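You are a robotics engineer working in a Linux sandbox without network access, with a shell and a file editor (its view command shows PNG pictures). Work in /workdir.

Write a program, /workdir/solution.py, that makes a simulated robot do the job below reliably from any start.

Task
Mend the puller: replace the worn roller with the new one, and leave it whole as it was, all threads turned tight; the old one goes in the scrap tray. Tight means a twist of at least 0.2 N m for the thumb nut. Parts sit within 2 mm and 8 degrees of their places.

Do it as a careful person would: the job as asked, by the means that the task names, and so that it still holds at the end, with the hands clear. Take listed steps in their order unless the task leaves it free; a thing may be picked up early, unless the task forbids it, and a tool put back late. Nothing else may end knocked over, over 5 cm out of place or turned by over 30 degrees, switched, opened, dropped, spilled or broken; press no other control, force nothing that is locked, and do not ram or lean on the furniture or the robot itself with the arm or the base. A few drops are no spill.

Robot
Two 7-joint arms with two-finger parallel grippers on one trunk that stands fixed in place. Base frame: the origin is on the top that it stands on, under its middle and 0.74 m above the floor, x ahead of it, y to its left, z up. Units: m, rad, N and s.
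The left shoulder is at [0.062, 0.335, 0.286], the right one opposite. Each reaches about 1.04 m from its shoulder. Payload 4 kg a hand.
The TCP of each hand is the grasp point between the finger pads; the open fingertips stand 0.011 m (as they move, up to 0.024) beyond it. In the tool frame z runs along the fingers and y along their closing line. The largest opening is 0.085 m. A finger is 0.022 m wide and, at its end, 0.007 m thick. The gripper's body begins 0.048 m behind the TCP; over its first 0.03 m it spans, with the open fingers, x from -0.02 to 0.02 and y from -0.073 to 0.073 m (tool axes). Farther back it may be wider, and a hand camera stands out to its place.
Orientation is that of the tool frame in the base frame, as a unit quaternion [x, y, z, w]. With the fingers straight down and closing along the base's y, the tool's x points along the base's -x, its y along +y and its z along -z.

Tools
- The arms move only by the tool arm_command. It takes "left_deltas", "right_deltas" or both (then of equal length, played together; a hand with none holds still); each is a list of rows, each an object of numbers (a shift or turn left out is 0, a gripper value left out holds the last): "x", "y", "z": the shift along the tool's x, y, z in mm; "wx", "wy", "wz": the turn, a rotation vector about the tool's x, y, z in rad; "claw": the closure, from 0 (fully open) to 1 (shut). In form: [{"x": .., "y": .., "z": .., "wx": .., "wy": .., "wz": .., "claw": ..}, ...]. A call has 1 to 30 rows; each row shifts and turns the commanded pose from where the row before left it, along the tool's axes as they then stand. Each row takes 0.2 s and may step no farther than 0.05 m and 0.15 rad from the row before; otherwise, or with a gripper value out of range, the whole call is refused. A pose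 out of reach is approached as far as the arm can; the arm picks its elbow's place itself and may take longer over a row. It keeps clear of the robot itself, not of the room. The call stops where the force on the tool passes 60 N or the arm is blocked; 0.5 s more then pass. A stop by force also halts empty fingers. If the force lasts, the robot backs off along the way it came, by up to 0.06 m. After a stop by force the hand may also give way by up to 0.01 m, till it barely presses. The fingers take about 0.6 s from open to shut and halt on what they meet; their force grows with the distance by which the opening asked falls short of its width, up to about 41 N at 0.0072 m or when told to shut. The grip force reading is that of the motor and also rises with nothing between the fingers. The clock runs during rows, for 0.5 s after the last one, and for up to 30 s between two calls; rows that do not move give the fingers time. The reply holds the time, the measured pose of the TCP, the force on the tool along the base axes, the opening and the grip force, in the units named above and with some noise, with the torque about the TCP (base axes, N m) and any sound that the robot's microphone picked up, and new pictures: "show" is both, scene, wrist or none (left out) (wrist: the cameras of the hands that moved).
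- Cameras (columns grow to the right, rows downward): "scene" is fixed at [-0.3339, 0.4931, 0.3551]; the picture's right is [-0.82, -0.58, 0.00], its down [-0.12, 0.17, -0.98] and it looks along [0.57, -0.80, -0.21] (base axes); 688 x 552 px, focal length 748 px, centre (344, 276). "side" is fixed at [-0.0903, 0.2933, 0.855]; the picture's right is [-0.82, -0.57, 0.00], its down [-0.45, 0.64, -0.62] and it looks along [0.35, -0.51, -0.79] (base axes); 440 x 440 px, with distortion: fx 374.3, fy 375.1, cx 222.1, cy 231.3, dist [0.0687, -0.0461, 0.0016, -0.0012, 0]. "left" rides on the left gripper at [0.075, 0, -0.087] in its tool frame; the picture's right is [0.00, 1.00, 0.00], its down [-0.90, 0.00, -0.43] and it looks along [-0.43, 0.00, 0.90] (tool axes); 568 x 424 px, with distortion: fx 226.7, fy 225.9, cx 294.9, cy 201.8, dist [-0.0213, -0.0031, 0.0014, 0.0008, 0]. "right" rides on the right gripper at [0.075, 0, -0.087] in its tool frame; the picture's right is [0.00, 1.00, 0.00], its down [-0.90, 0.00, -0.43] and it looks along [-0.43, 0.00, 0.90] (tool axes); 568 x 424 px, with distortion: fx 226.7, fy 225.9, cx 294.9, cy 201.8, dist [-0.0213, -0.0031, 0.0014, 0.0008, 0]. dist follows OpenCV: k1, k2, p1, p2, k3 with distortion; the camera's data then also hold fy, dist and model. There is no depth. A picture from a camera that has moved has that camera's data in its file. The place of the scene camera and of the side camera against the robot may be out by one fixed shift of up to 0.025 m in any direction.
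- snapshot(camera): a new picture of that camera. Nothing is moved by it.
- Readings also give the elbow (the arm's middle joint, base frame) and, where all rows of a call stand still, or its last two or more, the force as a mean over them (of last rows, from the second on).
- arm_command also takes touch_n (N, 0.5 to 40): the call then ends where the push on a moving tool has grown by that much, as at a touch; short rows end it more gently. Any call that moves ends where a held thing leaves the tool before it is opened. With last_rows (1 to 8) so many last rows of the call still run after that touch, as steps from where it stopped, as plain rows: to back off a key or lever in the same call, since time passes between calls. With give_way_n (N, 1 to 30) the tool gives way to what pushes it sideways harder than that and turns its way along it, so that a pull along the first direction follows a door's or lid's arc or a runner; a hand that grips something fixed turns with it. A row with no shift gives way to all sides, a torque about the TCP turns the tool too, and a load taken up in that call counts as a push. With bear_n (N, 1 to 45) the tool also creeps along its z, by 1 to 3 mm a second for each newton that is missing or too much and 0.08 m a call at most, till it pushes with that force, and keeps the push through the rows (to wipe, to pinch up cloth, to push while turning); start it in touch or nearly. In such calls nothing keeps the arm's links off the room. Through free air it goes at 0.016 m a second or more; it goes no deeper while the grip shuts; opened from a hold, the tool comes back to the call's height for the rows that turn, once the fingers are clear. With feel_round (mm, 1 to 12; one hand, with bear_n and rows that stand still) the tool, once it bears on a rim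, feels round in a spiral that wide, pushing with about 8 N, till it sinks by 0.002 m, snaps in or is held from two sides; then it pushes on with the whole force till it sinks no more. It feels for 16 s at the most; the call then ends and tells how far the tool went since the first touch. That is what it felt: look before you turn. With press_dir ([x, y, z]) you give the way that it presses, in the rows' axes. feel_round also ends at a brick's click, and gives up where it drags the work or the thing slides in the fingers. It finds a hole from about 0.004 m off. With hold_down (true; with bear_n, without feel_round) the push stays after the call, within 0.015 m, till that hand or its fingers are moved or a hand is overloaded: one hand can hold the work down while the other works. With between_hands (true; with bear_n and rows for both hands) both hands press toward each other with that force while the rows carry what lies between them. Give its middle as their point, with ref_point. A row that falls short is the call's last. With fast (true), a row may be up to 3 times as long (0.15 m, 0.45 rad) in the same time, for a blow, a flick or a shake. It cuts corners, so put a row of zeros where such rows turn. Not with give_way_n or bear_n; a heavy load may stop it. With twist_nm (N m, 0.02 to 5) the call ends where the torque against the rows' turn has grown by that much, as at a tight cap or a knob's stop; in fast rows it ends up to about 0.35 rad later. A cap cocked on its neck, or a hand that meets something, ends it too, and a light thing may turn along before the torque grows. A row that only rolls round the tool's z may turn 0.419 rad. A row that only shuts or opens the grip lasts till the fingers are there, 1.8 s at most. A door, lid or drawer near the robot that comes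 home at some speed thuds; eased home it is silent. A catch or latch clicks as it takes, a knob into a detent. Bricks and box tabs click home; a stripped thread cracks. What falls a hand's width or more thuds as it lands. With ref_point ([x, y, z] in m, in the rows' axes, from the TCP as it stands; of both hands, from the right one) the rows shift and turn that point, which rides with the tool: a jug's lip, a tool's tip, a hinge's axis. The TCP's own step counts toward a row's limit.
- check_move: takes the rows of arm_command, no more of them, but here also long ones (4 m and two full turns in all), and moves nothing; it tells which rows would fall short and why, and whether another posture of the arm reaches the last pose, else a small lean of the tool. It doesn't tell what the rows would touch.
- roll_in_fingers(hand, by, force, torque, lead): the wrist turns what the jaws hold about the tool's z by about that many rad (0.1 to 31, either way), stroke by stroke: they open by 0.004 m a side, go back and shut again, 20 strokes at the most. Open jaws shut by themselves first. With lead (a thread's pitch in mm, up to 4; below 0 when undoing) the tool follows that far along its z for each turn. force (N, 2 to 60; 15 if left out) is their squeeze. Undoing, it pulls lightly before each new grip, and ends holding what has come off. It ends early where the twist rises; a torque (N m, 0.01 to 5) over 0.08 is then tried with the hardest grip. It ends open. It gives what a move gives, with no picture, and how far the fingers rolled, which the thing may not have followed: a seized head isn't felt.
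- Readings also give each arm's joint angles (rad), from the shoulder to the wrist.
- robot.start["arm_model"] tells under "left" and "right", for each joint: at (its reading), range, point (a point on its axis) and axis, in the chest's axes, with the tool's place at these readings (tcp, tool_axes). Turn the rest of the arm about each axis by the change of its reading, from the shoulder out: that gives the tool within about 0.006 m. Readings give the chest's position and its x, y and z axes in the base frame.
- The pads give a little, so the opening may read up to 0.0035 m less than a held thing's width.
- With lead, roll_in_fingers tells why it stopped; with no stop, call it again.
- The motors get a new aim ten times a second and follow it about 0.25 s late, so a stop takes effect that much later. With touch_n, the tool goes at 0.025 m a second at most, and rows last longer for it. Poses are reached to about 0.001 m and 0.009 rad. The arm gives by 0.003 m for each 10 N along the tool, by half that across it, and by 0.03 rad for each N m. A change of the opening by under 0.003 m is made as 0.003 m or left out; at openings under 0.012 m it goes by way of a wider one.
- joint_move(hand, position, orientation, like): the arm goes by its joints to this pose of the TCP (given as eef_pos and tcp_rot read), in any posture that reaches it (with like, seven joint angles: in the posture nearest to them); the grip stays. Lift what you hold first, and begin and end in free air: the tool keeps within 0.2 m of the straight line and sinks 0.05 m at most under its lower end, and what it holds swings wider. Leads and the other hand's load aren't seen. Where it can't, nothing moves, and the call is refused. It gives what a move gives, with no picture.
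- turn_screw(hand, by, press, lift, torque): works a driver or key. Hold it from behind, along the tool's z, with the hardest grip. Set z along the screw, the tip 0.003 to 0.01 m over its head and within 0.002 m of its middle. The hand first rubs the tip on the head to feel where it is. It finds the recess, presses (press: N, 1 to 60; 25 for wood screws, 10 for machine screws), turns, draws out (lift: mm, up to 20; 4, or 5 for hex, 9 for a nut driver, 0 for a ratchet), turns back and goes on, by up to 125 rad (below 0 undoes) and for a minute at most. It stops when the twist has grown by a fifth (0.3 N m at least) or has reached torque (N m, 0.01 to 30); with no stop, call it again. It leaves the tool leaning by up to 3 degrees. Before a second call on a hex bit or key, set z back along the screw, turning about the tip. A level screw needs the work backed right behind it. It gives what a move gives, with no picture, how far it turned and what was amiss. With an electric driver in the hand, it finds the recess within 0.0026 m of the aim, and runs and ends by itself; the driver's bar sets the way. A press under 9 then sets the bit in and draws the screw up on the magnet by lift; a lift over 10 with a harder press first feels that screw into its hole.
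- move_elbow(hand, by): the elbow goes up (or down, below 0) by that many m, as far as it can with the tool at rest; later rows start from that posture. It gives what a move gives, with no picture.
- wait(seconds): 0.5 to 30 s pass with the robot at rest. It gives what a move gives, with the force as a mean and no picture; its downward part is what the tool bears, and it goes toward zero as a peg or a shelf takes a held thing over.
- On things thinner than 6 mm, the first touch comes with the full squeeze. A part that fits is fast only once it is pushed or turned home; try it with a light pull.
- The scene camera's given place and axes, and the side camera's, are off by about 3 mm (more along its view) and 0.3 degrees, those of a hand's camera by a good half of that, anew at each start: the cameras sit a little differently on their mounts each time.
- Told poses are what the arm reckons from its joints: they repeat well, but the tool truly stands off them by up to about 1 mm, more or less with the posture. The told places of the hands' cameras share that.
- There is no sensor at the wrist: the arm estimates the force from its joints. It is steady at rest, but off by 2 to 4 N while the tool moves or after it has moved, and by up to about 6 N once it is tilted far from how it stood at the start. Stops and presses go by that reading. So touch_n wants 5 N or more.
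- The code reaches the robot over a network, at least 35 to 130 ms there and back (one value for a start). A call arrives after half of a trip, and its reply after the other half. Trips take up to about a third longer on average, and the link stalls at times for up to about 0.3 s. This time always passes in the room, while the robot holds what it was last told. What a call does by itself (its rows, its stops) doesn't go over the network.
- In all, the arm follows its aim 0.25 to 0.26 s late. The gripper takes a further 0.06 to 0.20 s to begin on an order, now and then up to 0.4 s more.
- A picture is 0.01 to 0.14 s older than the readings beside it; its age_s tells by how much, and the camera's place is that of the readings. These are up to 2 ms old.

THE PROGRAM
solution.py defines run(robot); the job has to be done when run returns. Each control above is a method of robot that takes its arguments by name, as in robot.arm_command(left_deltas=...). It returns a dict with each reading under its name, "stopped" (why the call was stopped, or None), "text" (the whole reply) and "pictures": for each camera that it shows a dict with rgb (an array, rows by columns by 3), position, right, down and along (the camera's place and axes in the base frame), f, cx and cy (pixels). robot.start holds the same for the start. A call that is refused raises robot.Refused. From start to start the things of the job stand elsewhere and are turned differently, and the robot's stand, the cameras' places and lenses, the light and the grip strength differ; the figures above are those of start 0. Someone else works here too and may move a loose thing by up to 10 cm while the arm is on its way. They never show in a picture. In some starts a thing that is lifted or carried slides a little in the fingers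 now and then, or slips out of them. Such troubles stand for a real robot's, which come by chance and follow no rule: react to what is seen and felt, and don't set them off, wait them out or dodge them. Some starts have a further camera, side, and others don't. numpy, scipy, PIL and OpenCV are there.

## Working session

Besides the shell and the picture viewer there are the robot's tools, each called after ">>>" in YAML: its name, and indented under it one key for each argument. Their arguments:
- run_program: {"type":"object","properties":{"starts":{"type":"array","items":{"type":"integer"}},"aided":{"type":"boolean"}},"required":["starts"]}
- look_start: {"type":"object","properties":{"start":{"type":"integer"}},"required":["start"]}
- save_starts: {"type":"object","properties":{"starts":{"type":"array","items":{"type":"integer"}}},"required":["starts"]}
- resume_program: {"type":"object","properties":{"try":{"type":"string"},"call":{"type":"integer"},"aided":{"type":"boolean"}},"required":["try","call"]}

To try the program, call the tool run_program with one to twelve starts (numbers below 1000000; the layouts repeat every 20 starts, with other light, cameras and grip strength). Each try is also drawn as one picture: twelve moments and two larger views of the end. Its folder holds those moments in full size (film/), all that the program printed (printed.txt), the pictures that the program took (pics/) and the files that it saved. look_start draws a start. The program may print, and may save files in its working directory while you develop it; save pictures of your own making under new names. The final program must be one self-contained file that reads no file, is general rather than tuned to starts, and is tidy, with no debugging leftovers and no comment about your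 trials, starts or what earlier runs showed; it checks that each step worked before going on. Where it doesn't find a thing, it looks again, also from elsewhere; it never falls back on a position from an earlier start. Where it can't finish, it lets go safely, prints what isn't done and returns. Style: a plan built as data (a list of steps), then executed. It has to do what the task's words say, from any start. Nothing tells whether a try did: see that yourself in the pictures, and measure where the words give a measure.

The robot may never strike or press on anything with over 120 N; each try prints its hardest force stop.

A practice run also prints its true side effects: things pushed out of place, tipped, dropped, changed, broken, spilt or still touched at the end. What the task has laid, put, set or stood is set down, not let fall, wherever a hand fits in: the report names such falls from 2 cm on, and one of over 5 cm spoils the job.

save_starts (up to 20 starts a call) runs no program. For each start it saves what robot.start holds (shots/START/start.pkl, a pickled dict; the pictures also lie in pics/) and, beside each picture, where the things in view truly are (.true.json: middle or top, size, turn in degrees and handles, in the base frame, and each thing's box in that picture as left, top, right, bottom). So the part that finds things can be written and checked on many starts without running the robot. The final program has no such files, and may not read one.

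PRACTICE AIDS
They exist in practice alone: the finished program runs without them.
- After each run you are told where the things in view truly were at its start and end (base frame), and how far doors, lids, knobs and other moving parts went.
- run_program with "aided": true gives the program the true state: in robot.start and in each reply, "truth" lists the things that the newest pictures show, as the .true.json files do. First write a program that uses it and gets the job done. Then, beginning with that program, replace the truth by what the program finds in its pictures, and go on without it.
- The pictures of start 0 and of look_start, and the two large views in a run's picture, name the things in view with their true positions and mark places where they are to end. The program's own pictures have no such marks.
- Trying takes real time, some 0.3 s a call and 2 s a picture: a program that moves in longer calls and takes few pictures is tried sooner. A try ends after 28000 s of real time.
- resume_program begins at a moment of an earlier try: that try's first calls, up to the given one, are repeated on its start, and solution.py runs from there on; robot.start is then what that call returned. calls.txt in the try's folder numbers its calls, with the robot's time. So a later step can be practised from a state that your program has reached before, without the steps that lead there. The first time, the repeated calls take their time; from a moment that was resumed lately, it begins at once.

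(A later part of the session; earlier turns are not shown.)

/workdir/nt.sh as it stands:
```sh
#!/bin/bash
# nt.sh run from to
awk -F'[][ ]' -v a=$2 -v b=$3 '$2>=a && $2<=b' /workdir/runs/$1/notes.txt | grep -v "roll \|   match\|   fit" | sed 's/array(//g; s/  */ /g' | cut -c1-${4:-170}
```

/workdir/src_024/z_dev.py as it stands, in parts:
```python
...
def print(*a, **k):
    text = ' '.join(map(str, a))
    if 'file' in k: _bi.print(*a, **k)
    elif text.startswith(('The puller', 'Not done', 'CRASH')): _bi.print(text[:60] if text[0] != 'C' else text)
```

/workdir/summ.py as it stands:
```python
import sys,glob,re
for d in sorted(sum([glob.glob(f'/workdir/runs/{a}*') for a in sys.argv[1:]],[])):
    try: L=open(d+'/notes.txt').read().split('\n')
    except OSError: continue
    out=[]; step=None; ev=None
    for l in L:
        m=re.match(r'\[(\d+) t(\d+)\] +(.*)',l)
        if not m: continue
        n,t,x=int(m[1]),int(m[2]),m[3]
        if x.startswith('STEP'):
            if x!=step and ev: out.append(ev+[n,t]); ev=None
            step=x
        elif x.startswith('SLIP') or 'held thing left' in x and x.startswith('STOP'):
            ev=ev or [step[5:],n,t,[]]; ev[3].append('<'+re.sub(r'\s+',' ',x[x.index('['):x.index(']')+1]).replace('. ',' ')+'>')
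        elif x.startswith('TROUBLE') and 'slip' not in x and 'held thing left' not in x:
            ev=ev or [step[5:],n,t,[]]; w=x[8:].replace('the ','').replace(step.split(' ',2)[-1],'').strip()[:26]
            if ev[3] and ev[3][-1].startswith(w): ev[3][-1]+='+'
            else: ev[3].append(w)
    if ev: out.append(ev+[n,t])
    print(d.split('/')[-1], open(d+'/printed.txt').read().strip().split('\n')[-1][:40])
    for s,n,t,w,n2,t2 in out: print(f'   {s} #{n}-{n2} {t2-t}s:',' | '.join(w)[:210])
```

>>> run_program:
  starts: [260,262,263,265,267,269,270,271,273,274,276,279]
  aided: true

```text
start 260: the program ran to its end; ended at 262 s after 91 calls; force stops 0; side effects: none; picture: runs/025_start260/film.png
truly, at the start (base frame, m): roller middle [0.101, -0.23, 0.015], turned -30.0 degrees; knurled wheel middle [0.14, 0.008, 0.029], turned -90.0 degrees; bearing plate middle [0.14, 0.025, 0.049], turned -90.0 degrees; large gear middle [0.14, 0.04, 0.058], turned -90.0 degrees; gear cover middle [0.14, 0.025, 0.071], turned -90.0 degrees; spacer middle [0.14, 0.085, 0.06], turned -90.0 degrees; thumb nut middle [0.14, 0.085, 0.082], turned -90.0 degrees; thumb nut middle [0.14, -0.035, 0.082], turned -90.0 degrees; worn roller middle [0.14, 0.04, 0.029], turned -90.0 degrees; scrap top [0.27, -0.29, 0.004], turned -90.0 degrees; elastic puller leaflet middle [0.429, -0.115, 0.133], turned -90.0 degrees; scrap tray middle [0.27, -0.29, 0.014], turned -90.0 degrees
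truly, at the end (base frame, m): roller middle [0.1, -0.231, 0.015], turned -28.0 degrees; knurled wheel middle [0.14, 0.008, 0.029], turned -90.0 degrees; bearing plate middle [0.14, 0.025, 0.049], turned -90.0 degrees; large gear middle [0.14, 0.04, 0.058], turned -90.0 degrees; gear cover middle [0.14, 0.025, 0.071], turned -90.0 degrees; spacer middle [0.14, 0.085, 0.06], turned -90.0 degrees; thumb nut middle [0.14, 0.085, 0.082], turned -90.0 degrees; thumb nut middle [-0.007, -0.247, 0.008], turned 107.0 degrees; worn roller middle [0.14, 0.04, 0.029], turned -90.0 degrees; scrap top [0.27, -0.29, 0.004], turned -90.0 degrees; scrap tray middle [0.27, -0.29, 0.014], turned -90.0 degrees; tension unit leaflet middle [0.429, 0.485, 0.133], turned -90.0 degrees
Not done: take_off right thumb nut; unscrew left thumb nut;

start 262: the program ran to its end; ended at 1104 s after 676 calls; force stops 0; side effects: none; picture: runs/025_start262/film.png
truly, at the start (base frame, m): roller middle [0.186, -0.106, 0.015], turned 42.0 degrees; knurled wheel middle [0.19, 0.008, 0.029], turned -90.0 degrees; bearing plate middle [0.19, 0.025, 0.049], turned -90.0 degrees; large gear middle [0.19, 0.04, 0.058], turned -90.0 degrees; small gear middle [0.19, 0.008, 0.058], turned -90.0 degrees; gear cover middle [0.19, 0.025, 0.071], turned -90.0 degrees; spacer middle [0.19, -0.035, 0.06], turned -90.0 degrees; thumb nut middle [0.19, 0.085, 0.082], turned -90.0 degrees; thumb nut middle [0.19, -0.035, 0.082], turned -90.0 degrees; worn roller middle [0.19, 0.04, 0.029], turned -90.0 degrees; scrap top [0.32, -0.29, 0.004], turned -90.0 degrees; elastic puller leaflet middle [0.479, -0.141, 0.133], turned -91.0 degrees; scrap tray middle [0.32, -0.29, 0.014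], turned -90.0 degrees
truly, at the end (base frame, m): 
Not done: take_off bearing plate; scrap worn roller; put_on

start 263: the program ran to its end; ended at 1062 s after 626 calls; force stops 0; side effects: ef worn was dropped, not set down; picture: runs/025_start263/film.png
truly, at the start (base frame, m): roller middle [0.355, -0.019, 0.015], turned -37.0 degrees; knurled wheel middle [0.24, 0.058, 0.029], turned -90.0 degrees; bearing plate middle [0.24, 0.075, 0.049], turned -90.0 degrees; large gear middle [0.24, 0.09, 0.058], turned -90.0 degrees; small gear middle [0.24, 0.058, 0.058], turned -90.0 degrees; gear cover middle [0.24, 0.075, 0.071], turned -90.0 degrees; spacer middle [0.24, 0.135, 0.06], turned -90.0 degrees; thumb nut middle [0.24, 0.135, 0.082], turned -90.0 degrees; thumb nut middle [0.24, 0.015, 0.082], turned -90.0 degrees; worn roller middle [0.24, 0.09, 0.029], turned -90.0 degrees; scrap top [0.308, -0.171, 0.004], turned -177.0 degrees; elastic puller leaflet middle [0.517, -0.108, 0.133], turned -95.0 degrees; scrap tray middle [0.308, -0.171, 0.014], turned -177.0 degrees; tension unit leaflet middle [0.529, 0.535, 0.133], turned -90.0 degrees
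truly, at the end (base frame, m): roller middle [0.24, 0.09, 0.029], turned -82.0 degrees; knurled wheel middle [0.24, 0.058, 0.029], turned -90.0 degrees; bearing plate middle [0.24, 0.075, 0.049], turned -90.0 degrees; large gear middle [0.24, 0.09, 0.058], turned -91.0 degrees; small gear middle [0.24, 0.058, 0.058], turned -90.0 degrees; gear cover middle [0.24, 0.074, 0.071], turned -91.0 degrees; spacer middle [0.24, 0.135, 0.06], turned -44.0 degrees; spacer middle [0.24, 0.015, 0.06], turned -91.0 degrees; thumb nut middle [0.24, 0.135, 0.082], turned 51.0 degrees; thumb nut middle [0.24, 0.015, 0.082], turned 51.0 degrees; worn roller middle [0.306, -0.171, 0.019], turned -88.0 degrees; scrap top [0.307, -0.172, 0.004], turned -177.0 degrees; scrap tray middle [0.307, -0.172, 0.014], turned -177.0 degrees; tension unit leaflet middle [0.529, 0.535, 0.133], turned -90.0 degrees; elastic puller leaflet middle [0.517, -0.108, 0.133], turned -95.0 degrees
The puller is mended and the worn roller is in the scrap tra

start 265: the program ran to its end; ended at 1270 s after 758 calls; force stops 0; side effects: none; picture: runs/025_start265/film.png
truly, at the start (base frame, m): roller middle [0.249, -0.075, 0.015], turned 0.0 degrees; knurled wheel middle [0.29, 0.008, 0.029], turned -90.0 degrees; bearing plate middle [0.29, 0.025, 0.049], turned -90.0 degrees; large gear middle [0.29, 0.04, 0.058], turned -90.0 degrees; small gear middle [0.29, 0.008, 0.058], turned -90.0 degrees; gear cover middle [0.29, 0.025, 0.071], turned -90.0 degrees; spacer middle [0.29, -0.035, 0.06], turned -90.0 degrees; thumb nut middle [0.29, 0.085, 0.082], turned -90.0 degrees; thumb nut middle [0.29, -0.035, 0.082], turned -90.0 degrees; worn roller middle [0.29, 0.04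, 0.029], turned -90.0 degrees; scrap top [0.36, -0.131, 0.004], turned -8.0 degrees; elastic puller leaflet middle [0.569, -0.067, 0.133], turned -94.0 degrees; scrap tray middle [0.36, -0.131, 0.014], turned -8.0 degrees; tension unit leaflet middle [0.579, 0.485, 0.133], turned -90.0 degrees
truly, at the end (base frame, m): roller middle [0.29, 0.04, 0.029], turned 14.0 degrees; knurled wheel middle [0.29, 0.008, 0.029], turned -90.0 degrees; bearing plate middle [0.29, 0.025, 0.049], turned -90.0 degrees; large gear middle [0.29, 0.04, 0.058], turned -90.0 degrees; small gear middle [0.29, 0.008, 0.058], turned -74.0 degrees; gear cover middle [0.29, 0.026, 0.071], turned -90.0 degrees; spacer middle [0.29, -0.035, 0.06], turned 73.0 degrees; thumb nut middle [0.29, 0.085, 0.082], turned 47.0 degrees; thumb nut middle [0.29, -0.035, 0.082], turned -32.0 degrees; worn roller middle [0.36, -0.13, 0.019], turned -90.0 degrees; scrap top [0.36, -0.131, 0.004], turned -8.0 degrees; scrap tray middle [0.36, -0.131, 0.014], turned -8.0 degrees; tension unit leaflet middle [0.579, 0.485, 0.133], turned -90.0 degrees; elastic puller leaflet middle [0.569, -0.067, 0.133], turned -94.0 degrees
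The puller is mended and the worn roller is in the scrap tra

start 267: the program ran to its end; ended at 1358 s after 810 calls; force stops 0; side effects: none; picture: runs/025_start267/film.png
truly, at the start (base frame, m): roller middle [0.347, -0.275, 0.015], turned -17.0 degrees; knurled wheel middle [0.29, 0.008, 0.029], turned -90.0 degrees; bearing plate middle [0.29, 0.025, 0.049], turned -90.0 degrees; large gear middle [0.29, 0.04, 0.058], turned -90.0 degrees; gear cover middle [0.29, 0.025, 0.071], turned -90.0 degrees; spacer middle [0.29, -0.035, 0.06], turned -90.0 degrees; thumb nut middle [0.29, 0.085, 0.082], turned -90.0 degrees; thumb nut middle [0.29, -0.035, 0.082], turned -90.0 degrees; worn roller middle [0.29, 0.04, 0.029], turned -90.0 degrees; scrap top [0.343, -0.174, 0.004], turned 100.0 degrees; elastic puller leaflet middle [0.579, -0.115, 0.133], turned -90.0 degrees; scrap tray middle [0.343, -0.174, 0.014], turned 100.0 degrees
truly, at the end (base frame, m): roller middle [0.427, 0.414, 0.018], turned 71.0 degrees; knurled wheel middle [0.29, 0.008, 0.029], turned -90.0 degrees; bearing plate middle [0.44, 0.134, 0.004], turned -90.0 degrees; large gear middle [0.233, -0.136, 0.005], turned -90.0 degrees; small gear middle [0.215, -0.082, 0.005], turned -90.0 degrees; gear cover middle [0.198, 0.025, 0.004], turned -90.0 degrees; spacer middle [0.377, 0.134, 0.007], turned -90.0 degrees; spacer middle [0.378, -0.082, 0.007], turned -90.0 degrees; thumb nut middle [0.234, 0.134, 0.008], turned 55.0 degrees; thumb nut middle [0.269, -0.091, 0.008], turned 55.0 degrees; worn roller middle [0.343, -0.173, 0.019], turned -136.0 degrees; scrap top [0.343, -0.174, 0.004], turned 100.0 degrees; scrap tray middle [0.343, -0.174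, 0.014], turned 100.0 degrees; tension unit leaflet middle [0.579, 0.485, 0.133], turned -90.0 degrees; elastic puller leaflet middle [0.579, -0.115, 0.133], turned -90.0 degrees
Not done: put_on new roller; put_on bearing plate; put_on la

start 269: the program ran to its end; ended at 1221 s after 663 calls; force stops 0; side effects: none; picture: runs/025_start269/film.png
truly, at the start (base frame, m): roller middle [0.382, -0.074, 0.015], turned -175.0 degrees; knurled wheel middle [0.29, 0.008, 0.029], turned -90.0 degrees; bearing plate middle [0.29, 0.025, 0.049], turned -90.0 degrees; large gear middle [0.29, 0.04, 0.058], turned -90.0 degrees; small gear middle [0.29, 0.008, 0.058], turned -90.0 degrees; gear cover middle [0.29, 0.025, 0.071], turned -90.0 degrees; spacer middle [0.29, -0.035, 0.06], turned -90.0 degrees; thumb nut middle [0.29, 0.085, 0.082], turned -90.0 degrees; thumb nut middle [0.29, -0.035, 0.082], turned -90.0 degrees; worn roller middle [0.29, 0.04, 0.029], turned -90.0 degrees; scrap top [0.42, -0.29, 0.004], turned -90.0 degrees; elastic puller leaflet middle [0.585, -0.035, 0.133], turned -91.0 degrees; scrap tray middle [0.42, -0.29, 0.014], turned -90.0 degrees; tension unit leaflet middle [0.579, 0.485, 0.133], turned -90.0 degrees
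truly, at the end (base frame, m): roller middle [0.304, 0.06, 0.032], turned 120.0 degrees; knurled wheel middle [0.29, 0.008, 0.029], turned -90.0 degrees; bearing plate middle [0.286, -0.145, 0.004], turned 120.0 degrees; large gear middle [0.405, 0.189, 0.005], turned -90.0 degrees; small gear middle [0.288, 0.152, 0.005], turned -45.0 degrees; gear cover middle [0.197, -0.001, 0.004], turned -90.0 degrees; spacer middle [0.188, 0.107, 0.007], turned -90.0 degrees; spacer middle [0.351, -0.126, 0.007], turned -113.0 degrees; thumb nut middle [0.377, 0.143, 0.008], turned 55.0 degrees; thumb nut middle [0.232, 0.134, 0.008], turned 78.0 degrees; worn roller middle [0.421, -0.291, 0.019], turned -45.0 degrees; scrap top [0.42, -0.29, 0.004], turned -90.0 degrees; tension unit leaflet middle [0.579, 0.485, 0.133], turned -90.0 degrees; elastic puller leaflet middle [0.585, -0.035, 0.133], turned -91.0 degrees
Not done: put_on new roller; put_on bearing plate; put_on la

start 270: the program ran to its end; ended at 1218 s after 718 calls; force stops 0; side effects: none; picture: runs/025_start270/film.png
truly, at the start (base frame, m): roller middle [0.433, 0.027, 0.015], turned -52.0 degrees; knurled wheel middle [0.29, 0.058, 0.029], turned -90.0 degrees; bearing plate middle [0.29, 0.075, 0.049], turned -90.0 degrees; large gear middle [0.29, 0.09, 0.058], turned -90.0 degrees; gear cover middle [0.29, 0.075, 0.071], turned -90.0 degrees; spacer middle [0.29, 0.135, 0.06], turned -90.0 degrees; thumb nut middle [0.29, 0.135, 0.082], turned -90.0 degrees; thumb nut middle [0.29, 0.015, 0.082], turned -90.0 degrees; worn roller middle [0.29, 0.09, 0.029], turned -90.0 degrees; scrap top [0.324, -0.137, 0.004], turned -80.0 degrees; tension unit leaflet middle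 [0.579, 0.535, 0.133], turned -90.0 degrees; elastic puller leaflet middle [0.582, -0.031, 0.133], turned -89.0 degrees; scrap tray middle [0.324, -0.137, 0.014], turned -80.0 degrees
truly, at the end (base frame, m): roller middle [0.29, 0.09, 0.029], turned -141.0 degrees; knurled wheel middle [0.29, 0.058, 0.029], turned -90.0 degrees; bearing plate middle [0.29, 0.075, 0.049], turned -90.0 degrees; large gear middle [0.29, 0.09, 0.058], turned -91.0 degrees; gear cover middle [0.29, 0.075, 0.071], turned -90.0 degrees; spacer middle [0.29, 0.135, 0.06], turned -70.0 degrees; thumb nut middle [0.29, 0.135, 0.082], turned 19.0 degrees; thumb nut middle [0.29, 0.015, 0.082], turned 34.0 degrees; worn roller middle [0.325, -0.136, 0.019], turned -135.0 degrees; scrap top [0.324, -0.137, 0.004], turned -80.0 degrees; scrap tray middle [0.324, -0.137, 0.014], turned -80.0 degrees; tension unit leaflet middle [0.579, 0.535, 0.133], turned -90.0 degrees; elastic puller leaflet middle [0.582, -0.031, 0.133], turned -89.0 degrees
The puller is mended and the worn roller is in the scrap tra

start 271: the program ran to its end; ended at 1176 s after 711 calls; force stops 0; side effects: none; picture: runs/025_start271/film.png
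truly, at the start (base frame, m): roller middle [0.144, -0.2, 0.015], turned 17.0 degrees; knurled wheel middle [0.14, 0.058, 0.029], turned -90.0 degrees; bearing plate middle [0.14, 0.075, 0.049], turned -90.0 degrees; large gear middle [0.14, 0.09, 0.058], turned -90.0 degrees; small gear middle [0.14, 0.058, 0.058], turned -90.0 degrees; gear cover middle [0.14, 0.075, 0.071], turned -90.0 degrees; spacer middle [0.14, 0.135, 0.06], turned -90.0 degrees; spacer middle [0.14, 0.015, 0.06], turned -90.0 degrees; thumb nut middle [0.14, 0.135, 0.082], turned -90.0 degrees; thumb nut middle [0.14, 0.015, 0.082], turned -90.0 degrees; worn roller middle [0.14, 0.09, 0.029], turned -90.0 degrees; scrap top [0.27, -0.24, 0.004], turned -90.0 degrees; elastic puller leaflet middle [0.432, -0.099, 0.133], turned -89.0 degrees; scrap tray middle [0.27, -0.24, 0.014], turned -90.0 degrees
truly, at the end (base frame, m): roller middle [0.14, 0.09, 0.029], turned 17.0 degrees; knurled wheel middle [0.14, 0.058, 0.029], turned -90.0 degrees; bearing plate middle [0.139, 0.076, 0.081], turned -91.0 degrees; large gear middle [0.16, -0.1, 0.005], turned -90.0 degrees; small gear middle [0.098, -0.073, 0.005], turned -90.0 degrees; gear cover middle [0.296, 0.153, 0.004], turned -89.0 degrees; spacer middle [0.188, -0.064, 0.007], turned -90.0 degrees; spacer middle [0.143, -0.055, 0.007], turned -90.0 degrees; thumb nut middle [0.233, 0.188, 0.008], turned 54.0 degrees; thumb nut middle [0.233, -0.037, 0.008], turned 54.0 degrees; worn roller middle [0.265, -0.237, 0.019], turned -44.0 degrees; scrap top [0.27, -0.24, 0.004], turned -90.0 degrees; elastic puller leaflet middle [0.432, -0.099, 0.133], turned -89.0 degrees; tension unit leaflet middle [0.429, 0.535, 0.133], turned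 -90.0 degrees; scrap tray middle [0.27, -0.24, 0.014], turned -90.0 degrees
Not done: put_on bearing plate; put_on large gear; put_on sm

start 273: the program ran to its end; ended at 1196 s after 719 calls; force stops 0; side effects: none; picture: runs/025_start273/film.png
truly, at the start (base frame, m): roller middle [0.334, -0.053, 0.015], turned -140.0 degrees; knurled wheel middle [0.24, 0.058, 0.029], turned -90.0 degrees; bearing plate middle [0.24, 0.075, 0.049], turned -90.0 degrees; large gear middle [0.24, 0.09, 0.058], turned -90.0 degrees; gear cover middle [0.24, 0.075, 0.071], turned -90.0 degrees; spacer middle [0.24, 0.015, 0.06], turned -90.0 degrees; thumb nut middle [0.24, 0.135, 0.082], turned -90.0 degrees; thumb nut middle [0.24, 0.015, 0.082], turned -90.0 degrees; worn roller middle [0.24, 0.09, 0.029], turned -90.0 degrees; scrap top [0.354, -0.209, 0.004], turned -171.0 degrees; elastic puller leaflet middle [0.529, -0.065, 0.133], turned -90.0 degrees; scrap tray middle [0.354, -0.209, 0.014], turned -171.0 degrees; tension unit leaflet middle [0.529, 0.535, 0.133], turned -90.0 degrees
truly, at the end (base frame, m): roller middle [0.334, -0.053, 0.015], turned -140.0 degrees; knurled wheel middle [0.24, 0.058, 0.029], turned -90.0 degrees; bearing plate middle [0.267, 0.067, 0.035], turned -89.0 degrees; large gear middle [0.234, -0.091, 0.005], turned -90.0 degrees; small gear middle [0.144, 0.143, 0.005], turned -90.0 degrees; gear cover middle [0.153, 0.036, 0.004], turned -90.0 degrees; spacer middle [0.279, -0.063, 0.007], turned -90.0 degrees; spacer middle [0.324, 0.188, 0.007], turned -90.0 degrees; thumb nut middle [0.189, 0.18, 0.008], turned 54.0 degrees; thumb nut middle [0.216, -0.037, 0.008], turned 55.0 degrees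; worn roller middle [0.24, 0.09, 0.029], turned -88.0 degrees; scrap top [0.354, -0.209, 0.004], turned -171.0 degrees; tension unit leaflet middle [0.529, 0.535, 0.133], turned -90.0 degrees; elastic puller leaflet middle [0.529, -0.065, 0.133], turned -90.0 degrees; scrap tray middle [0.354, -0.209, 0.014], turned -171.0 degrees
Not done: take_off bearing plate; scrap worn roller; put_on

start 274: the program ran to its end; ended at 1396 s after 878 calls; force stops 0; side effects: none; picture: runs/025_start274/film.png
truly, at the start (base frame, m): roller middle [0.36, -0.062, 0.015], turned 176.0 degrees; knurled wheel middle [0.24, 0.008, 0.029], turned -90.0 degrees; bearing plate middle [0.24, 0.025, 0.049], turned -90.0 degrees; large gear middle [0.24, 0.04, 0.058], turned -90.0 degrees; gear cover middle [0.24, 0.025, 0.071], turned -90.0 degrees; spacer middle [0.24, -0.035, 0.06], turned -90.0 degrees; thumb nut middle [0.24, 0.085, 0.082], turned -90.0 degrees; thumb nut middle [0.24, -0.035, 0.082], turned -90.0 degrees; worn roller middle [0.24, 0.04, 0.029], turned -90.0 degrees; scrap top [0.278, -0.19, 0.004], turned 23.0 degrees; elastic puller leaflet middle [0.511, -0.126, 0.133], turned -89.0 degrees; scrap tray middle [0.278, -0.19, 0.014], turned 23.0 degrees
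truly, at the end (base frame, m): roller middle [0.36, -0.062, 0.015], turned 176.0 degrees; knurled wheel middle [0.24, 0.008, 0.029], turned -90.0 degrees; bearing plate middle [0.272, 0.043, 0.033], turned -87.0 degrees; large gear middle [0.134, 0.152, 0.005], turned -90.0 degrees; small gear middle [0.323, 0.143, 0.005], turned -135.0 degrees; gear cover middle [0.152, -0.009, 0.004], turned -90.0 degrees; spacer middle [0.278, -0.11, 0.007], turned -111.0 degrees; spacer middle [0.143, 0.098, 0.007], turned -77.0 degrees; thumb nut middle [0.188, 0.133, 0.008], turned 55.0 degrees; thumb nut middle [0.215, -0.091, 0.008], turned 55.0 degrees; worn roller middle [0.24, 0.04, 0.029], turned -89.0 degrees; scrap top [0.278, -0.19, 0.004], turned 23.0 degrees; tension unit leaflet middle [0.529, 0.485, 0.133], turned -90.0 degrees; scrap tray middle [0.278, -0.19, 0.014], turned 23.0 degrees; elastic puller leaflet middle [0.511, -0.126, 0.133], turned -89.0 degrees
Not done: take_off bearing plate; scrap worn roller; put_on

start 276: the program ran to its end; ended at 1101 s after 675 calls; force stops 0; side effects: none; picture: runs/025_start276/film.png
truly, at the start (base frame, m): roller middle [0.278, 0.037, 0.015], turned 111.0 degrees; knurled wheel middle [0.14, 0.058, 0.029], turned -90.0 degrees; bearing plate middle [0.14, 0.075, 0.049], turned -90.0 degrees; gear cover middle [0.14, 0.075, 0.071], turned -90.0 degrees; spacer middle [0.14, 0.015, 0.06], turned -90.0 degrees; thumb nut middle [0.14, 0.135, 0.082], turned -90.0 degrees; thumb nut middle [0.14, 0.015, 0.082], turned -90.0 degrees; worn roller middle [0.14, 0.09, 0.029], turned -90.0 degrees; scrap top [0.184, -0.106, 0.004], turned -16.0 degrees; tension unit leaflet middle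 [0.429, 0.535, 0.133], turned -90.0 degrees; elastic puller leaflet middle [0.429, -0.065, 0.133], turned -90.0 degrees; scrap tray middle [0.184, -0.106, 0.014], turned -16.0 degrees
truly, at the end (base frame, m): roller middle [0.14, 0.09, 0.029], turned 36.0 degrees; knurled wheel middle [0.14, 0.058, 0.029], turned -90.0 degrees; bearing plate middle [0.14, 0.075, 0.049], turned -90.0 degrees; gear cover middle [0.14, 0.075, 0.071], turned -91.0 degrees; spacer middle [0.14, 0.015, 0.06], turned -90.0 degrees; thumb nut middle [0.14, 0.135, 0.082], turned -148.0 degrees; thumb nut middle [0.14, 0.015, 0.082], turned 65.0 degrees; worn roller middle [0.185, -0.106, 0.019], turned -90.0 degrees; scrap top [0.184, -0.106, 0.004], turned -16.0 degrees; elastic puller leaflet middle [0.429, -0.065, 0.133], turned -90.0 degrees; scrap tray middle [0.184, -0.106, 0.014], turned -16.0 degrees; tension unit leaflet middle [0.429, 0.535, 0.133], turned -90.0 degrees
The puller is mended and the worn roller is in the scrap tra

start 279: the program ran to its end; ended at 1256 s after 759 calls; force stops 0; side effects: none; picture: runs/025_start279/film.png
truly, at the start (base frame, m): roller middle [0.198, -0.041, 0.015], turned 161.0 degrees; knurled wheel middle [0.24, 0.058, 0.029], turned -90.0 degrees; bearing plate middle [0.24, 0.075, 0.049], turned -90.0 degrees; large gear middle [0.24, 0.09, 0.058], turned -90.0 degrees; small gear middle [0.24, 0.058, 0.058], turned -90.0 degrees; gear cover middle [0.24, 0.075, 0.071], turned -90.0 degrees; spacer middle [0.24, 0.135, 0.06], turned -90.0 degrees; thumb nut middle [0.24, 0.135, 0.082], turned -90.0 degrees; thumb nut middle [0.24, 0.015, 0.082], turned -90.0 degrees; worn roller middle [0.24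, 0.09, 0.029], turned -90.0 degrees; scrap top [0.37, -0.24, 0.004], turned -90.0 degrees; elastic puller leaflet middle [0.53, -0.025, 0.133], turned -91.0 degrees; scrap tray middle [0.37, -0.24, 0.014], turned -90.0 degrees
truly, at the end (base frame, m): roller middle [0.24, 0.09, 0.029], turned 161.0 degrees; knurled wheel middle [0.24, 0.058, 0.029], turned -90.0 degrees; bearing plate middle [0.24, 0.075, 0.049], turned -90.0 degrees; large gear middle [0.24, 0.09, 0.058], turned -90.0 degrees; small gear middle [0.24, 0.058, 0.058], turned -90.0 degrees; gear cover middle [0.24, 0.075, 0.071], turned -90.0 degrees; spacer middle [0.24, 0.135, 0.06], turned -91.0 degrees; thumb nut middle [0.24, 0.135, 0.09], turned 55.0 degrees; thumb nut middle [0.046, 0.037, 0.008], turned 142.0 degrees; worn roller middle [0.371, -0.24, 0.019], turned -45.0 degrees; scrap top [0.37, -0.24, 0.004], turned -90.0 degrees; tension unit leaflet middle [0.529, 0.535, 0.133], turned -90.0 degrees; elastic puller leaflet middle [0.53, -0.025, 0.133], turned -91.0 degrees; scrap tray middle [0.37, -0.24, 0.014], turned -90.0 degrees
Not done: put_on right thumb nut; screw_tight left thumb nut
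```

```bash
cd /workdir && python3 summ.py 025_
```

```text
025_start260 Not done: take_off right thumb nut; unsc
   take_off right thumb nut #57-91 102s: <[214.3 -79.4 128.1]> | there is no room for hand++++++++++
   withdraw #91-91 0s: there is no free way for h
025_start262 Not done: take_off bearing plate; scrap 
   take_off left thumb nut #97-303 326s: <[223.9 24.8 127.7]> | <[197.8 51.5 170.5]> | <[ 245.3 -158 61 ]> | is not where it was++++
   take_off bearing plate #379-674 404s: <[116.2 -73.5 124.1]> | there is no room for hand | is nowhere to be seen | stopped in row 2 (right ha+++++ | there is no room for hand | <[198.5 11.9 129.2]> | <[246.8 55.3 200.8]>
025_start263 The puller is mended and the worn roller
   take_off right thumb nut #59-92 47s: <[332.4 187.7 61.3]>
   scrap worn roller #224-259 47s: <[ 309 -170.8 136 ]>
   put_on left spacer #361-399 50s: <[241 135.1 118.4]> | <[241.6 134.4 113.9]> | is not between fingers
   put_on left thumb nut #456-496 50s: <[241.3 135.1 123.1]>
025_start265 The puller is mended and the worn roller
   take_off small gear #150-252 148s: <[ 251 -135.2 60.5]> | <[ 245.7 -137.8 60.7]>
   put_on left spacer #396-416 27s: <[290.3 85.3 119.2]>
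   put_on right spacer #428-558 192s: <[188 -64.6 123.4]> | <[ 233.2 -109.4 60.7]> | <[ 176.1 -108.1 60.8]>
   put_on right thumb nut #613-645 56s: <[265.3 27.2 122.8]>
025_start267 Not done: put_on new roller; put_on bear
   scrap worn roller #190-217 41s: <[289.9 39.9 97.6]>
   put_on new roller #231-809 889s: <[289.8 40.7 129.4]> | is nowhere to be seen++++++++++
025_start269 Not done: put_on new roller; put_on bear
   take_off right thumb nut #59-94 60s: <[376.6 142.7 60.6]>
   take_off right spacer #157-305 257s: <[ 322.6 -109.2 128.3]> | <[196.3 162.8 85.3]>
   take_off bearing plate #357-383 38s: <[ 269.1 -153.9 46.1]> | is not between fingers
   put_on new roller #414-661 438s: <[288.9 40.3 119.3]> | there is no room for hand++++++++++
025_start270 The puller is mended and the worn roller
   take_off gear cover #107-127 32s: is not between fingers
   take_off right spacer #137-198 84s: <[377.2 187.9 62.6]> | <[341.3 102.2 131.3]>
   take_off left spacer #204-247 57s: arm fell short | is not where it was
   put_on bearing plate #344-375 42s: has slid in fingers
   put_on large gear #391-411 28s: <[290 90.4 100.7]>
   put_on left spacer #442-531 138s: <[376.3 188.9 122.7]> | <[378.1 184.8 123.7]> | <[374.4 182.9 123.7]>
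025_start271 Not done: put_on bearing plate; put_on l
   put_on bearing plate #263-710 694s: <[139.6 75.5 115 ]> | arm fell short | <[139.7 75.2 154.7]> | is not between fingers | is nowhere to be seen++++++++
025_start273 Not done: take_off bearing plate; scrap 
   take_off bearing plate #177-718 806s: <[327.7 142.4 124 ]> | is nowhere to be seen++++++++++
025_start274 Not done: take_off bearing plate; scrap 
   take_off right spacer #124-192 79s: <[322.9 134.5 63.2]> | <[ 278.3 -109.3 50.9]> | is not between fingers
   take_off left spacer #203-296 132s: <[323.1 133.6 128.2]>
   take_off bearing plate #331-877 828s: <[327.7 100.7 124.2]> | is nowhere to be seen++++++++++
025_start276 The puller is mended and the worn roller
   take_off gear cover #113-146 43s: <[139.6 75.3 125.6]> | <[139.8 75.5 124.7]>
   take_off left spacer #171-204 42s: <[ 97.4 -73.4 62.1]>
   take_off small gear #213-248 56s: <[119.1 -3 126.5]>
   put_on left spacer #397-437 45s: <[140.7 133.8 118.3]> | has slid in fingers
   put_on right thumb nut #514-562 55s: has slid in fingers | <[233.5 187.7 122.9]>
025_start279 Not done: put_on right thumb nut; screw_
   put_on bearing plate #234-268 37s: <[386 214.4 127.1]>
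   put_on right spacer #340-508 221s: <[322.7 188.2 124.4]> | there is no room for hand | <[263.8 117.7 126.6]> | <[227.4 -54.4 76.7]> | <[238.9 14.2 122.8]>
   put_on right thumb nut #565-757 407s: <[240 14.8 118.6]> | <[239.5 14.3 140.3]> | is not between fingers | there is no room for hand+++++++++
```

```bash
cd /workdir && ls runs | sed 's/_.*//' | sort | uniq -c | tr '\n' ' '; echo; for d in runs/0*; do [ -f $d/notes.txt ] || continue; awk -v d=$d '/STEP/{step=$0} /SLIP/{slip=1} /hold /{h=$0} /held thing left/ && /STOP/{print d, "|", step, "|", h, "|", $0}' $d/notes.txt; done | sed 's/stopped in row//; s/held thing left[^[]*//; s/runs\///; s/lean.*grip [0-9.]*//; s/  */ /g' | cut -c1-210
```

```text
      1 002       1 003       1 004       1 005       1 006       1 007       1 008       4 009      12 010       1 011       4 012       1 013      12 014       1 015       6 016       1 017       1 018      12 019      12 020      12 021      12 022       6 023      12 024      12 025 
012_start0 | [167 t365] STEP take_off bearing plate | [172 t374] hold bearing plate [-0.4 0. 15.2] op 0.044 grip 40.7 | [176 t379] STOP 7 (right hand): the [-100.5 110. 185.2]
014_start46 | [170 t372] STEP take_off bearing plate | [175 t381] hold bearing plate [-0.3 -0. 15.4] op 0.0442 grip 44.1 | [178 t385] STOP 4 (right hand): the [ 97. 143.2 124.6]
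014_start46 | [361 t593] STEP put_on gear cover | [368 t600] hold gear cover [-0.3 0. 15.4] op 0.0442 grip 44.1 | [370 t603] STOP 3 (right hand): the [151.8 143. 129.1]
014_start46 | [391 t625] STEP put_on left thumb nut | [399 t633] hold left thumb nut [-0.3 0. 12. ] op 0.0256 grip 43.8 | [401 t634] STOP 1 (right hand): the [233. 206.1 53.3]
014_start55 | [497 t840] STEP put_on right thumb nut | [530 t874] hold right thumb nut [ 0.3 -0. 11.4] op 0.0256 grip 42.8 | [532 t876] STOP 3 (right hand): the [ 44.9 89.6 123.4]
014_start58 | [462 t785] STEP put_on right thumb nut | [470 t795] hold right thumb nut [-0.6 -0. 11.2] op 0.0255 grip 42.6 | [472 t797] STOP 3 (right hand): the [332.8 -37.3 123.4]
016_start60 | [127 t314] STEP take_off left spacer | [132 t321] hold left spacer [ 0.3 -0. 12.9] | [137 t327] STOP 6 (right hand): the [ 179.5 -109.1 41.9]
016_start61 | [101 t278] STEP take_off gear cover | [106 t286] hold gear cover [ 0.2 0. 15.8] | [110 t290] STOP 1 (right hand): the [151.6 -10.1 116.5]
017_start61 | [101 t278] STEP take_off gear cover | [106 t286] hold gear cover [ 0.2 0. 15.8] | [110 t290] STOP 1 (right hand): the [151.6 -10.1 116.5]
018_start60 | [127 t314] STEP take_off left spacer | [132 t321] hold left spacer [ 0.3 -0. 12.9] | [137 t327] STOP 6 (right hand): the [ 179.5 -109.1 41.9]
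019_start104 | [185 t381] STEP take_off left spacer | [226 t431] hold left spacer [-6.7 -0. 29. ] | [230 t436] STOP 8 (right hand): the [277.2 -86.9 87.1]
019_start105 | [754 t1206] STEP put_on right thumb nut | [762 t1214] hold right thumb nut [ 0.5 0. 11.7] | [769 t1224] STOP 2 (right hand): the [289.8 -35.8 139.3]
019_start106 | [110 t293] STEP take_off gear cover | [120 t307] hold gear cover [ 0.5 0. 15.1] | [121 t308] STOP 4 (right hand): the [239.7 75.4 125.3]
019_start106 | [227 t453] STEP scrap worn roller | [236 t466] hold worn roller [-0. 0. 9.9] | [237 t468] STOP 6 (right hand): the [239.6 90. 104.8]
019_start106 | [259 t500] STEP put_on new roller | [267 t509] hold new roller [0.2 0. 5. ] | [269 t511] STOP 3 (right hand): the [ 280.2 -145.6 130.2]
019_start110 | [125 t296] STEP take_off left thumb nut | [144 t316] hold left thumb nut [-0.2 0. 11.7] | [147 t319] STOP 4 (right hand): the [269.4 -37.5 127.9]
020_start121 | [193 t370] STEP take_off bearing plate | [198 t378] hold bearing plate [ 0.4 0. 14.9] | [203 t386] STOP 10 (right hand): the [ 351.7 -124.5 31.8]
020_start131 | [262 t442] STEP take_off right thumb nut | [281 t467] hold right thumb nut [ 0.5 0. 11.7] | [284 t470] STOP 2 (right hand): the [304.8 180.7 112. ]
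020_start131 | [286 t472] STEP take_off right thumb nut | [309 t503] hold right thumb nut [-0.1 0. 11.7] | [310 t504] STOP 2 (right hand): the [376.3 171.5 41.7]
020_start136 | [650 t1103] STEP take_off right spacer | [777 t1321] hold right spacer [-0.1 0. 13.5] | [780 t1323] STOP 1 (right hand): the [224.5 242. 49.3]
022_start202 | [142 t320] STEP take_off small gear | [147 t327] hold small gear [-0.2 0. 15. ] | [148 t328] STOP 5 (right hand): the [189.6 7.7 118.8]
022_start209 | [322 t554] STEP put_on gear cover | [331 t564] hold gear cover [-0.5 0. 15.3] | [332 t565] STOP 2 (right hand): the [197.8 17.4 38.3]
022_start212 | [349 t588] STEP put_on gear cover | [358 t597] hold gear cover [-0.4 0. 15.2] | [360 t599] STOP 3 (right hand): the [152.8 45.4 129.1]
023_start227 | [101 t271] STEP take_off gear cover | [106 t279] hold gear cover [-0. 0. 14.9] | [107 t280] STOP 4 (right hand): the [289.3 24.6 124.8]
023_start240 | [127 t306] STEP take_off left spacer | [134 t314] hold left spacer [ 0.5 0. 13.2] | [135 t316] STOP 5 (right hand): the [139.3 85. 128.9]
024_start243 | [449 t906] STEP take_off left thumb nut | [496 t999] hold left thumb nut [-7. -0. 12.5] | [497 t1000] STOP 4 (right hand): the [161.5 215.3 55.5]
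024_start244 | [214 t454] STEP take_off bearing plate | [230 t470] hold bearing plate [-0.4 0. 15.2] | [235 t477] STOP 10 (right hand): the [379.2 237.6 35.7]
024_start244 | [237 t482] STEP take_off bearing plate | [254 t499] hold bearing plate [ 1.2 0. 16.5] | [257 t501] STOP 1 (right hand): the [389.5 231.4 44.8]
024_start251 | [179 t396] STEP take_off bearing plate | [197 t417] hold bearing plate [-0.5 -0. 15. ] | [201 t421] STOP 3 (right hand): the [176. 74.4 128. ]
024_start255 | [317 t620] STEP put_on bearing plate | [329 t634] hold bearing plate [-0.1 -0. 16.1] | [331 t636] STOP 4 (right hand): the [242.7 251.1 166.3]
024_start256 | [62 t177] STEP take_off right thumb nut | [102 t240] hold right thumb nut [ 0.2 0. 11.7] | [106 t244] STOP 4 (right hand): the [216.4 196.8 91.2]
024_start256 | [468 t896] STEP take_off bearing plate | [473 t906] hold bearing plate [ 0.2 0. 15.3] | [476 t909] STOP 3 (right hand): the [ 42.9 133.6 124.7]
024_start258 | [343 t646] STEP put_on bearing plate | [355 t659] hold bearing plate [-0.1 0. 14.6] | [357 t661] STOP 3 (right hand): the [385.8 179. 127.6]
024_start258 | [551 t889] STEP put_on small gear | [523 t856] hold small gear [-1.2 0. 15.5] | [555 t895] STOP 7 (right hand): the [368. 207.1 38.5]
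024_start258 | [739 t1150] STEP put_on gear cover | [749 t1164] hold gear cover [ 0.3 0. 15.3] | [750 t1166] STOP 4 (right hand): the [240.5 75.3 125.9]
025_start260 | [54 t157] STEP take_off right thumb nut | [54 t157] hold right thumb nut [ 0.3 0. 11.6] | [57 t160] STOP 5 (right hand): the [214.3 -79.4 128.1]
025_start267 | [180 t393] STEP scrap worn roller | [189 t407] hold worn roller [-0.2 0. 4.6] | [190 t409] STOP 6 (right hand): the [289.9 39.9 97.6]
025_start269 | [402 t767] STEP put_on new roller | [411 t777] hold new roller [0.6 0. 4.7] | [414 t780] STOP 4 (right hand): the [288.9 40.3 119.3]
025_start276 | [107 t286] STEP take_off gear cover | [112 t294] hold gear cover [-0.3 0. 15.4] | [113 t295] STOP 4 (right hand): the [139.6 75.3 125.6]
025_start276 | [115 t297] STEP take_off gear cover | [125 t311] hold gear cover [ 0.2 0. 15. ] | [126 t312] STOP 4 (right hand): the [139.8 75.5 124.7]
025_start276 | [515 t808] STEP put_on right thumb nut | [530 t823] hold right thumb nut [ 0.2 0. 11.1] | [532 t825] STOP 3 (right hand): the [233.5 187.7 122.9]
025_start279 | [550 t829] STEP put_on right thumb nut | [559 t838] hold right thumb nut [-0.1 0. 11.9] | [566 t846] STOP 2 (right hand): the [239.5 14.3 140.3]
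```

```bash
cd /workdir; cat pic.py; cat runs/025_start262/printed.txt | tail -5; ls runs/025_start262 runs/025_start262/film
```

```text
import pickle,cv2,numpy as np,sys
def load(d): return pickle.load(open(f'/workdir/runs/{d}/log.pkl','rb'))
def rgb(rep): return cv2.imdecode(rep['pictures']['right']['rgb'],1)
if __name__=='__main__':
    ims=[]
    for a in sys.argv[2:]:
        d,ns=a.split(':'); log=load(d)['log']
        for n in ns.split(','):
            n=int(n)
            while not log[n-1][2].get('pictures'): n+=1
            im=rgb(log[n-1][2])[:,:,::-1].copy(); cv2.putText(im,f'{d} {n}',(4,14),0,0.5,(255,0,255)); ims.append(im)
    c=int(sys.argv[1])
    while len(ims)%c: ims.append(ims[0]*0)
    cv2.imwrite('/workdir/v/pic.png',np.vstack([np.hstack(ims[i:i+c]) for i in range(0,len(ims),c)]))
Not done: take_off bearing plate; scrap worn roller; put_on 
runs/025_start262:
calls.txt
film
film.png
log.pkl
notes.txt
pics
printed.txt
solution.py

runs/025_start262/film:
00_0s.png
01_51s.png
02_87s.png
03_127s.png
04_183s.png
05_262s.png
06_371s.png
07_520s.png
08_714s.png
09_835s.png
10_974s.png
11_1104s.png
```

```bash
cd /workdir && python3 - <<'E'
import cv2,numpy as np,glob
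ims=[]
for d in ['262','269','271','273','274','279']:
    f=sorted(glob.glob(f'runs/025_start{d}/film/*.png'))[-2]
    im=cv2.imread(f); print(f,im.shape); im=cv2.resize(im,(620,int(620*im.shape[0]/im.shape[1]))); cv2.putText(im,d,(5,20),0,0.7,(255,0,255),2); ims.append(im)
cv2.imwrite('v/pic.png',np.vstack([np.hstack(ims[:3]),np.hstack(ims[3:])]))
E
```

```text
runs/025_start262/film/10_974s.png (400, 640, 3)
runs/025_start269/film/10_1067s.png (400, 640, 3)
runs/025_start271/film/10_1017s.png (400, 640, 3)
runs/025_start273/film/10_1032s.png (400, 640, 3)
runs/025_start274/film/10_1221s.png (400, 640, 3)
runs/025_start279/film/10_1105s.png (400, 640, 3)
```

View /workdir/v/pic.png

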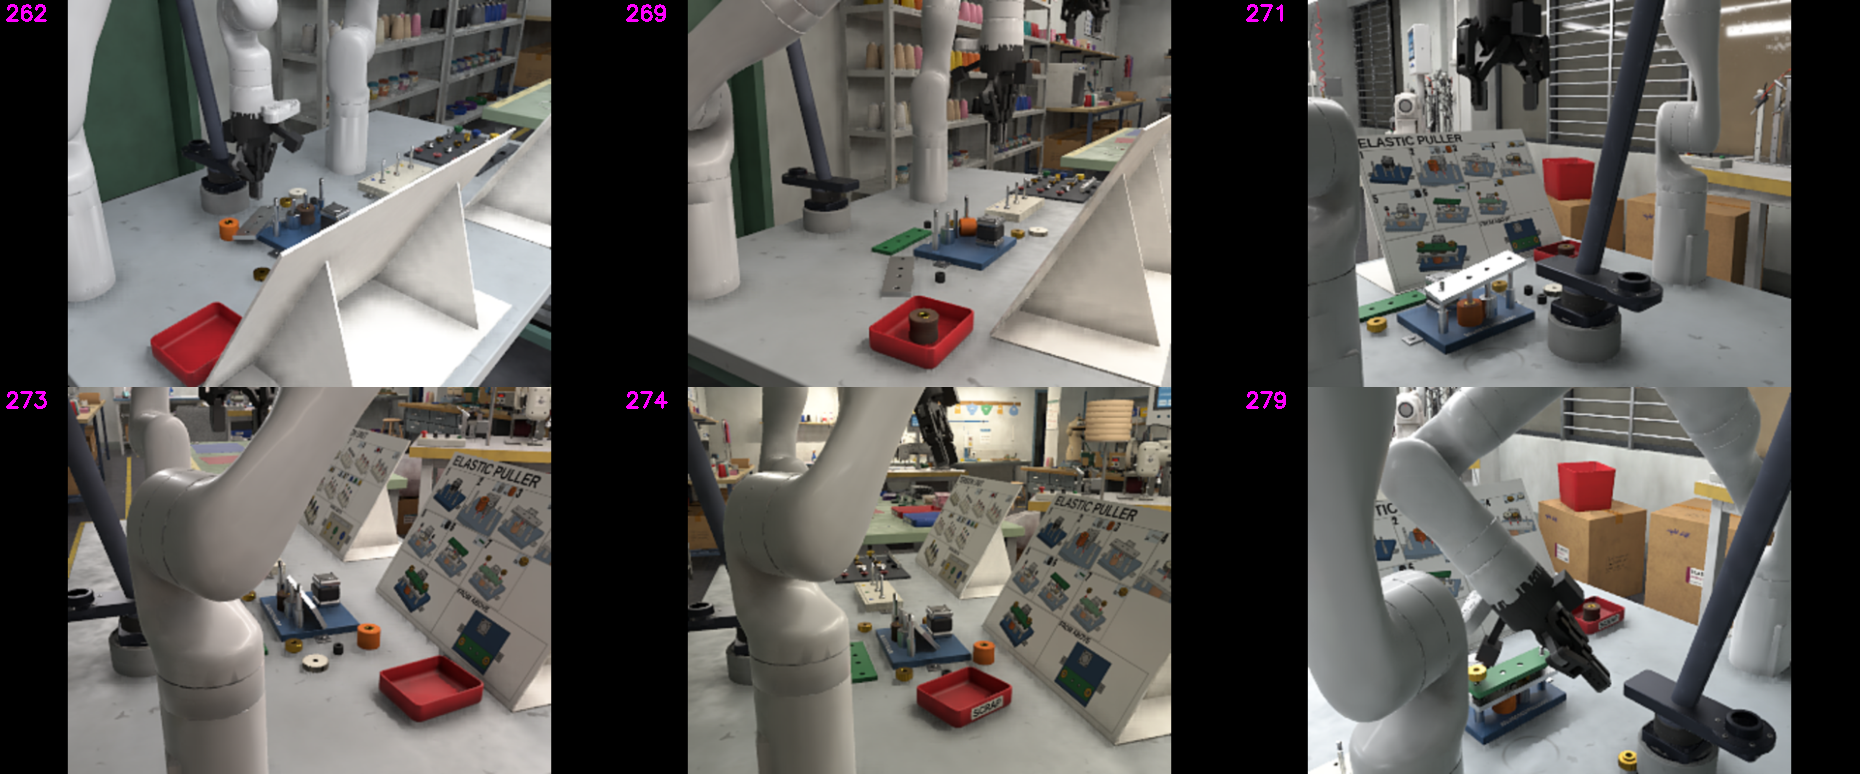

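```bash
cd /workdir && ./nt.sh 025_start269 411 480 210 | head -70; echo ......; ./nt.sh 025_start279 556 625 210 | head -50
```

```text
[411 t777] hold new roller [0.6 0. 4.7] lean 0 op 0.0353 grip 47.4
[414 t780] STOP stopped in row 4 (right hand): the held thing left the tool; the commanded pose is now the measured one [288.9 40.3 119.3]
[414 t780] TROUBLE stopped in row 4 (right hand): the held thing left the tool; the commanded pose is now the measured one
[416 t783] STEP put_on new roller
[419 t788] STOP stopped in row 8 (right hand): the force on the tool changed by as much as was asked; the commanded pose now lies on the row's line, as far along as t [290.2 39.9 69.1]
[422 t791] best [288.9 15.3 255. ] [-90. 0.] of 761
[425 t794] sightings new roller [[316.9, 47.3, 30.5])]
[426 t794] best [338.6 34.8 100.5] [-30. 0.] of 702
[429 t799] sightings new roller [[318.9, 48.3, 30.5])]
[430 t799] best [312.4 24.2 135.5] [-105. 0.] of 404
[433 t804] posture ([317.4, 48.3, 50. ]), [44.1, 90. ])) [('roller', [0.317, 0.048, 0.032], 135.0, 90)]
[436 t809] best [317.4 48.3 73.9] [-90. 0.] of 19
[439 t815] STOP stopped in row 15 (right hand): the force on the tool changed by as much as was asked; the commanded pose now lies on the row's line, as far along as [317.6 48.1 72.4]
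[439 t815] push [317.4 48.3 69.9] off [ 0.2 -0.2 2.5] F [0.7, -0.6, 1.6]
[441 t819] push [336.5 94.5 69.4] off [-0.2 -0. -0. ] F [1.8, 2.0, -2.3]
[441 t819] TROUBLE there is no room for the hand
[443 t822] STEP put_on new roller
[444 t822] best [336.3 69.5 220. ] [-90. 0.] of 716
[447 t825] sightings new roller [[304.3, 62.5, 30.5])]
[448 t825] best [286.6 44.8 135.5] [-135. 0.] of 622
[451 t830] sightings new roller [[303.3, 63.5, 30.5])]
[452 t830] best [328.3 63.5 100.5] [0. 0.] of 346
[455 t836] posture ([305.5, 64.6, 50. ]), [31.2, 90. ])) [('roller', [0.305, 0.065, 0.032], 122.0, 90)]
[458 t848] best [305.5 64.6 73.9] [-60. 0.] of 6
[461 t855] STOP stopped in row 15 (right hand): the force on the tool changed by as much as was asked; the commanded pose now lies on the row's line, as far along as [305.8 65.2 73.2]
[461 t855] push [305.5 64.6 69.9] off [0.3 0.6 3.3] F [0.0, 1.0, -1.6]
[463 t858] push [328.6 74.2 70.2] off [-0.3 3.6 5.7] F [1.6, 2.3, 8.8]
[463 t858] TROUBLE there is no room for the hand
[465 t862] STEP put_on new roller
[466 t862] best [321.8 53.7 220. ] [-105. 0.] of 722
[469 t865] sightings new roller [[306.3, 60.8, 30.5])]
[470 t865] best [282.2 54.3 135.5] [-165. 0.] of 630
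[473 t870] sightings new roller [[304.3, 61.8, 30.5])]
[474 t870] best [291.8 83.5 135.5] [-240. 0.] of 338
[476 t874] posture ([306.7, 62.9, 50. ]), [33.6, 90. ])) [('roller', [0.307, 0.063, 0.032], 124.0, 90)]
[479 t880] best [306.7 62.9 73.9] [-240. 0.] of 9
......
[557 t835] locate right thumb nut True [332.3 -37.7 15. ] truth [333. -37. 8.] yaw 54.0 tilt 0
[559 t838] hold right thumb nut [-0.1 0. 11.9] lean 0 op 0.0257 grip 43.4
[565 t844] SLIP right thumb nut [240. 14.8 118.6] op 0.0259
[565 t844] TROUBLE slip
[566 t846] STOP stopped in row 2 (right hand): the held thing left the tool; the commanded pose is now the measured one [239.5 14.3 140.3]
[566 t846] TEXT heard: thud
[566 t846] STEP put_on right thumb nut
[567 t846] best [332. 188.1 26.9] [-90. 0.] of 2582
[568 t848] TROUBLE the right thumb nut is not between the fingers
[569 t849] STEP put_on right thumb nut
[570 t849] best [331.8 163.9 220. ] [-90. 0.] of 568
[573 t852] sightings right thumb nut []
[574 t852] best [331.8 -6.1 240. ] [-90. 0.] of 716
[577 t855] sightings right thumb nut []
[578 t855] best [354.1 275.6 225.4] [-75. 15.] of 133
[581 t860] sightings right thumb nut []
[582 t860] best [231.8 163.9 200. ] [-90. 0.] of 613
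[585 t863] sightings right thumb nut []
[586 t863] best [425.3 164.8 200. ] [-105. 0.] of 390
[588 t866] sightings right thumb nut []
[589 t866] best [ 300. -225. 330.] [-90. 0.] of 681
[592 t873] sightings right thumb nut []
[593 t873] best [240. -45. 330.] [-90. 0.] of 696
[595 t877] sightings right thumb nut [[50. , 37. , 10.2])]
[596 t877] best [112. 53.6 47.8] [15. 40.] of 164
[599 t884] sightings right thumb nut [[49. , 38. , 10.2])]
[600 t884] best [ 58.4 73.3 147.7] [-105. -25.] of 58
[603 t891] posture ([46.3, 36.6, 15. ]), [ 0., 180.])) [('thumb nut', [0.046, 0.037, 0.008], 142.0, 180)]
[605 t911] TROUBLE there is no room for the hand
[606 t912] STEP put_on right thumb nut
[607 t912] best [ 46.3 50.2 221. ] [-90. -10.] of 434
[610 t915] sightings right thumb nut [[47.3, 38.6, 10.2])]
[611 t915] best [ 37.9 73.9 147.7] [-75. -25.] of 160
[614 t918] sightings right thumb nut [[46.3, 42.6, 10.2])]
[615 t918] best [98.6 42.6 63.1] [ 0. 25.] of 79
[620 t927] posture ([46.3, 36.2, 15. ]), [ 0., 180.])) [('thumb nut', [0.046, 0.037, 0.008], 142.0, 180)]
[622 t945] TROUBLE there is no room for the hand
[624 t948] STEP put_on right thumb nut
[625 t948] best [ 53.1 48. 221. ] [-120. -10.] of 434
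```

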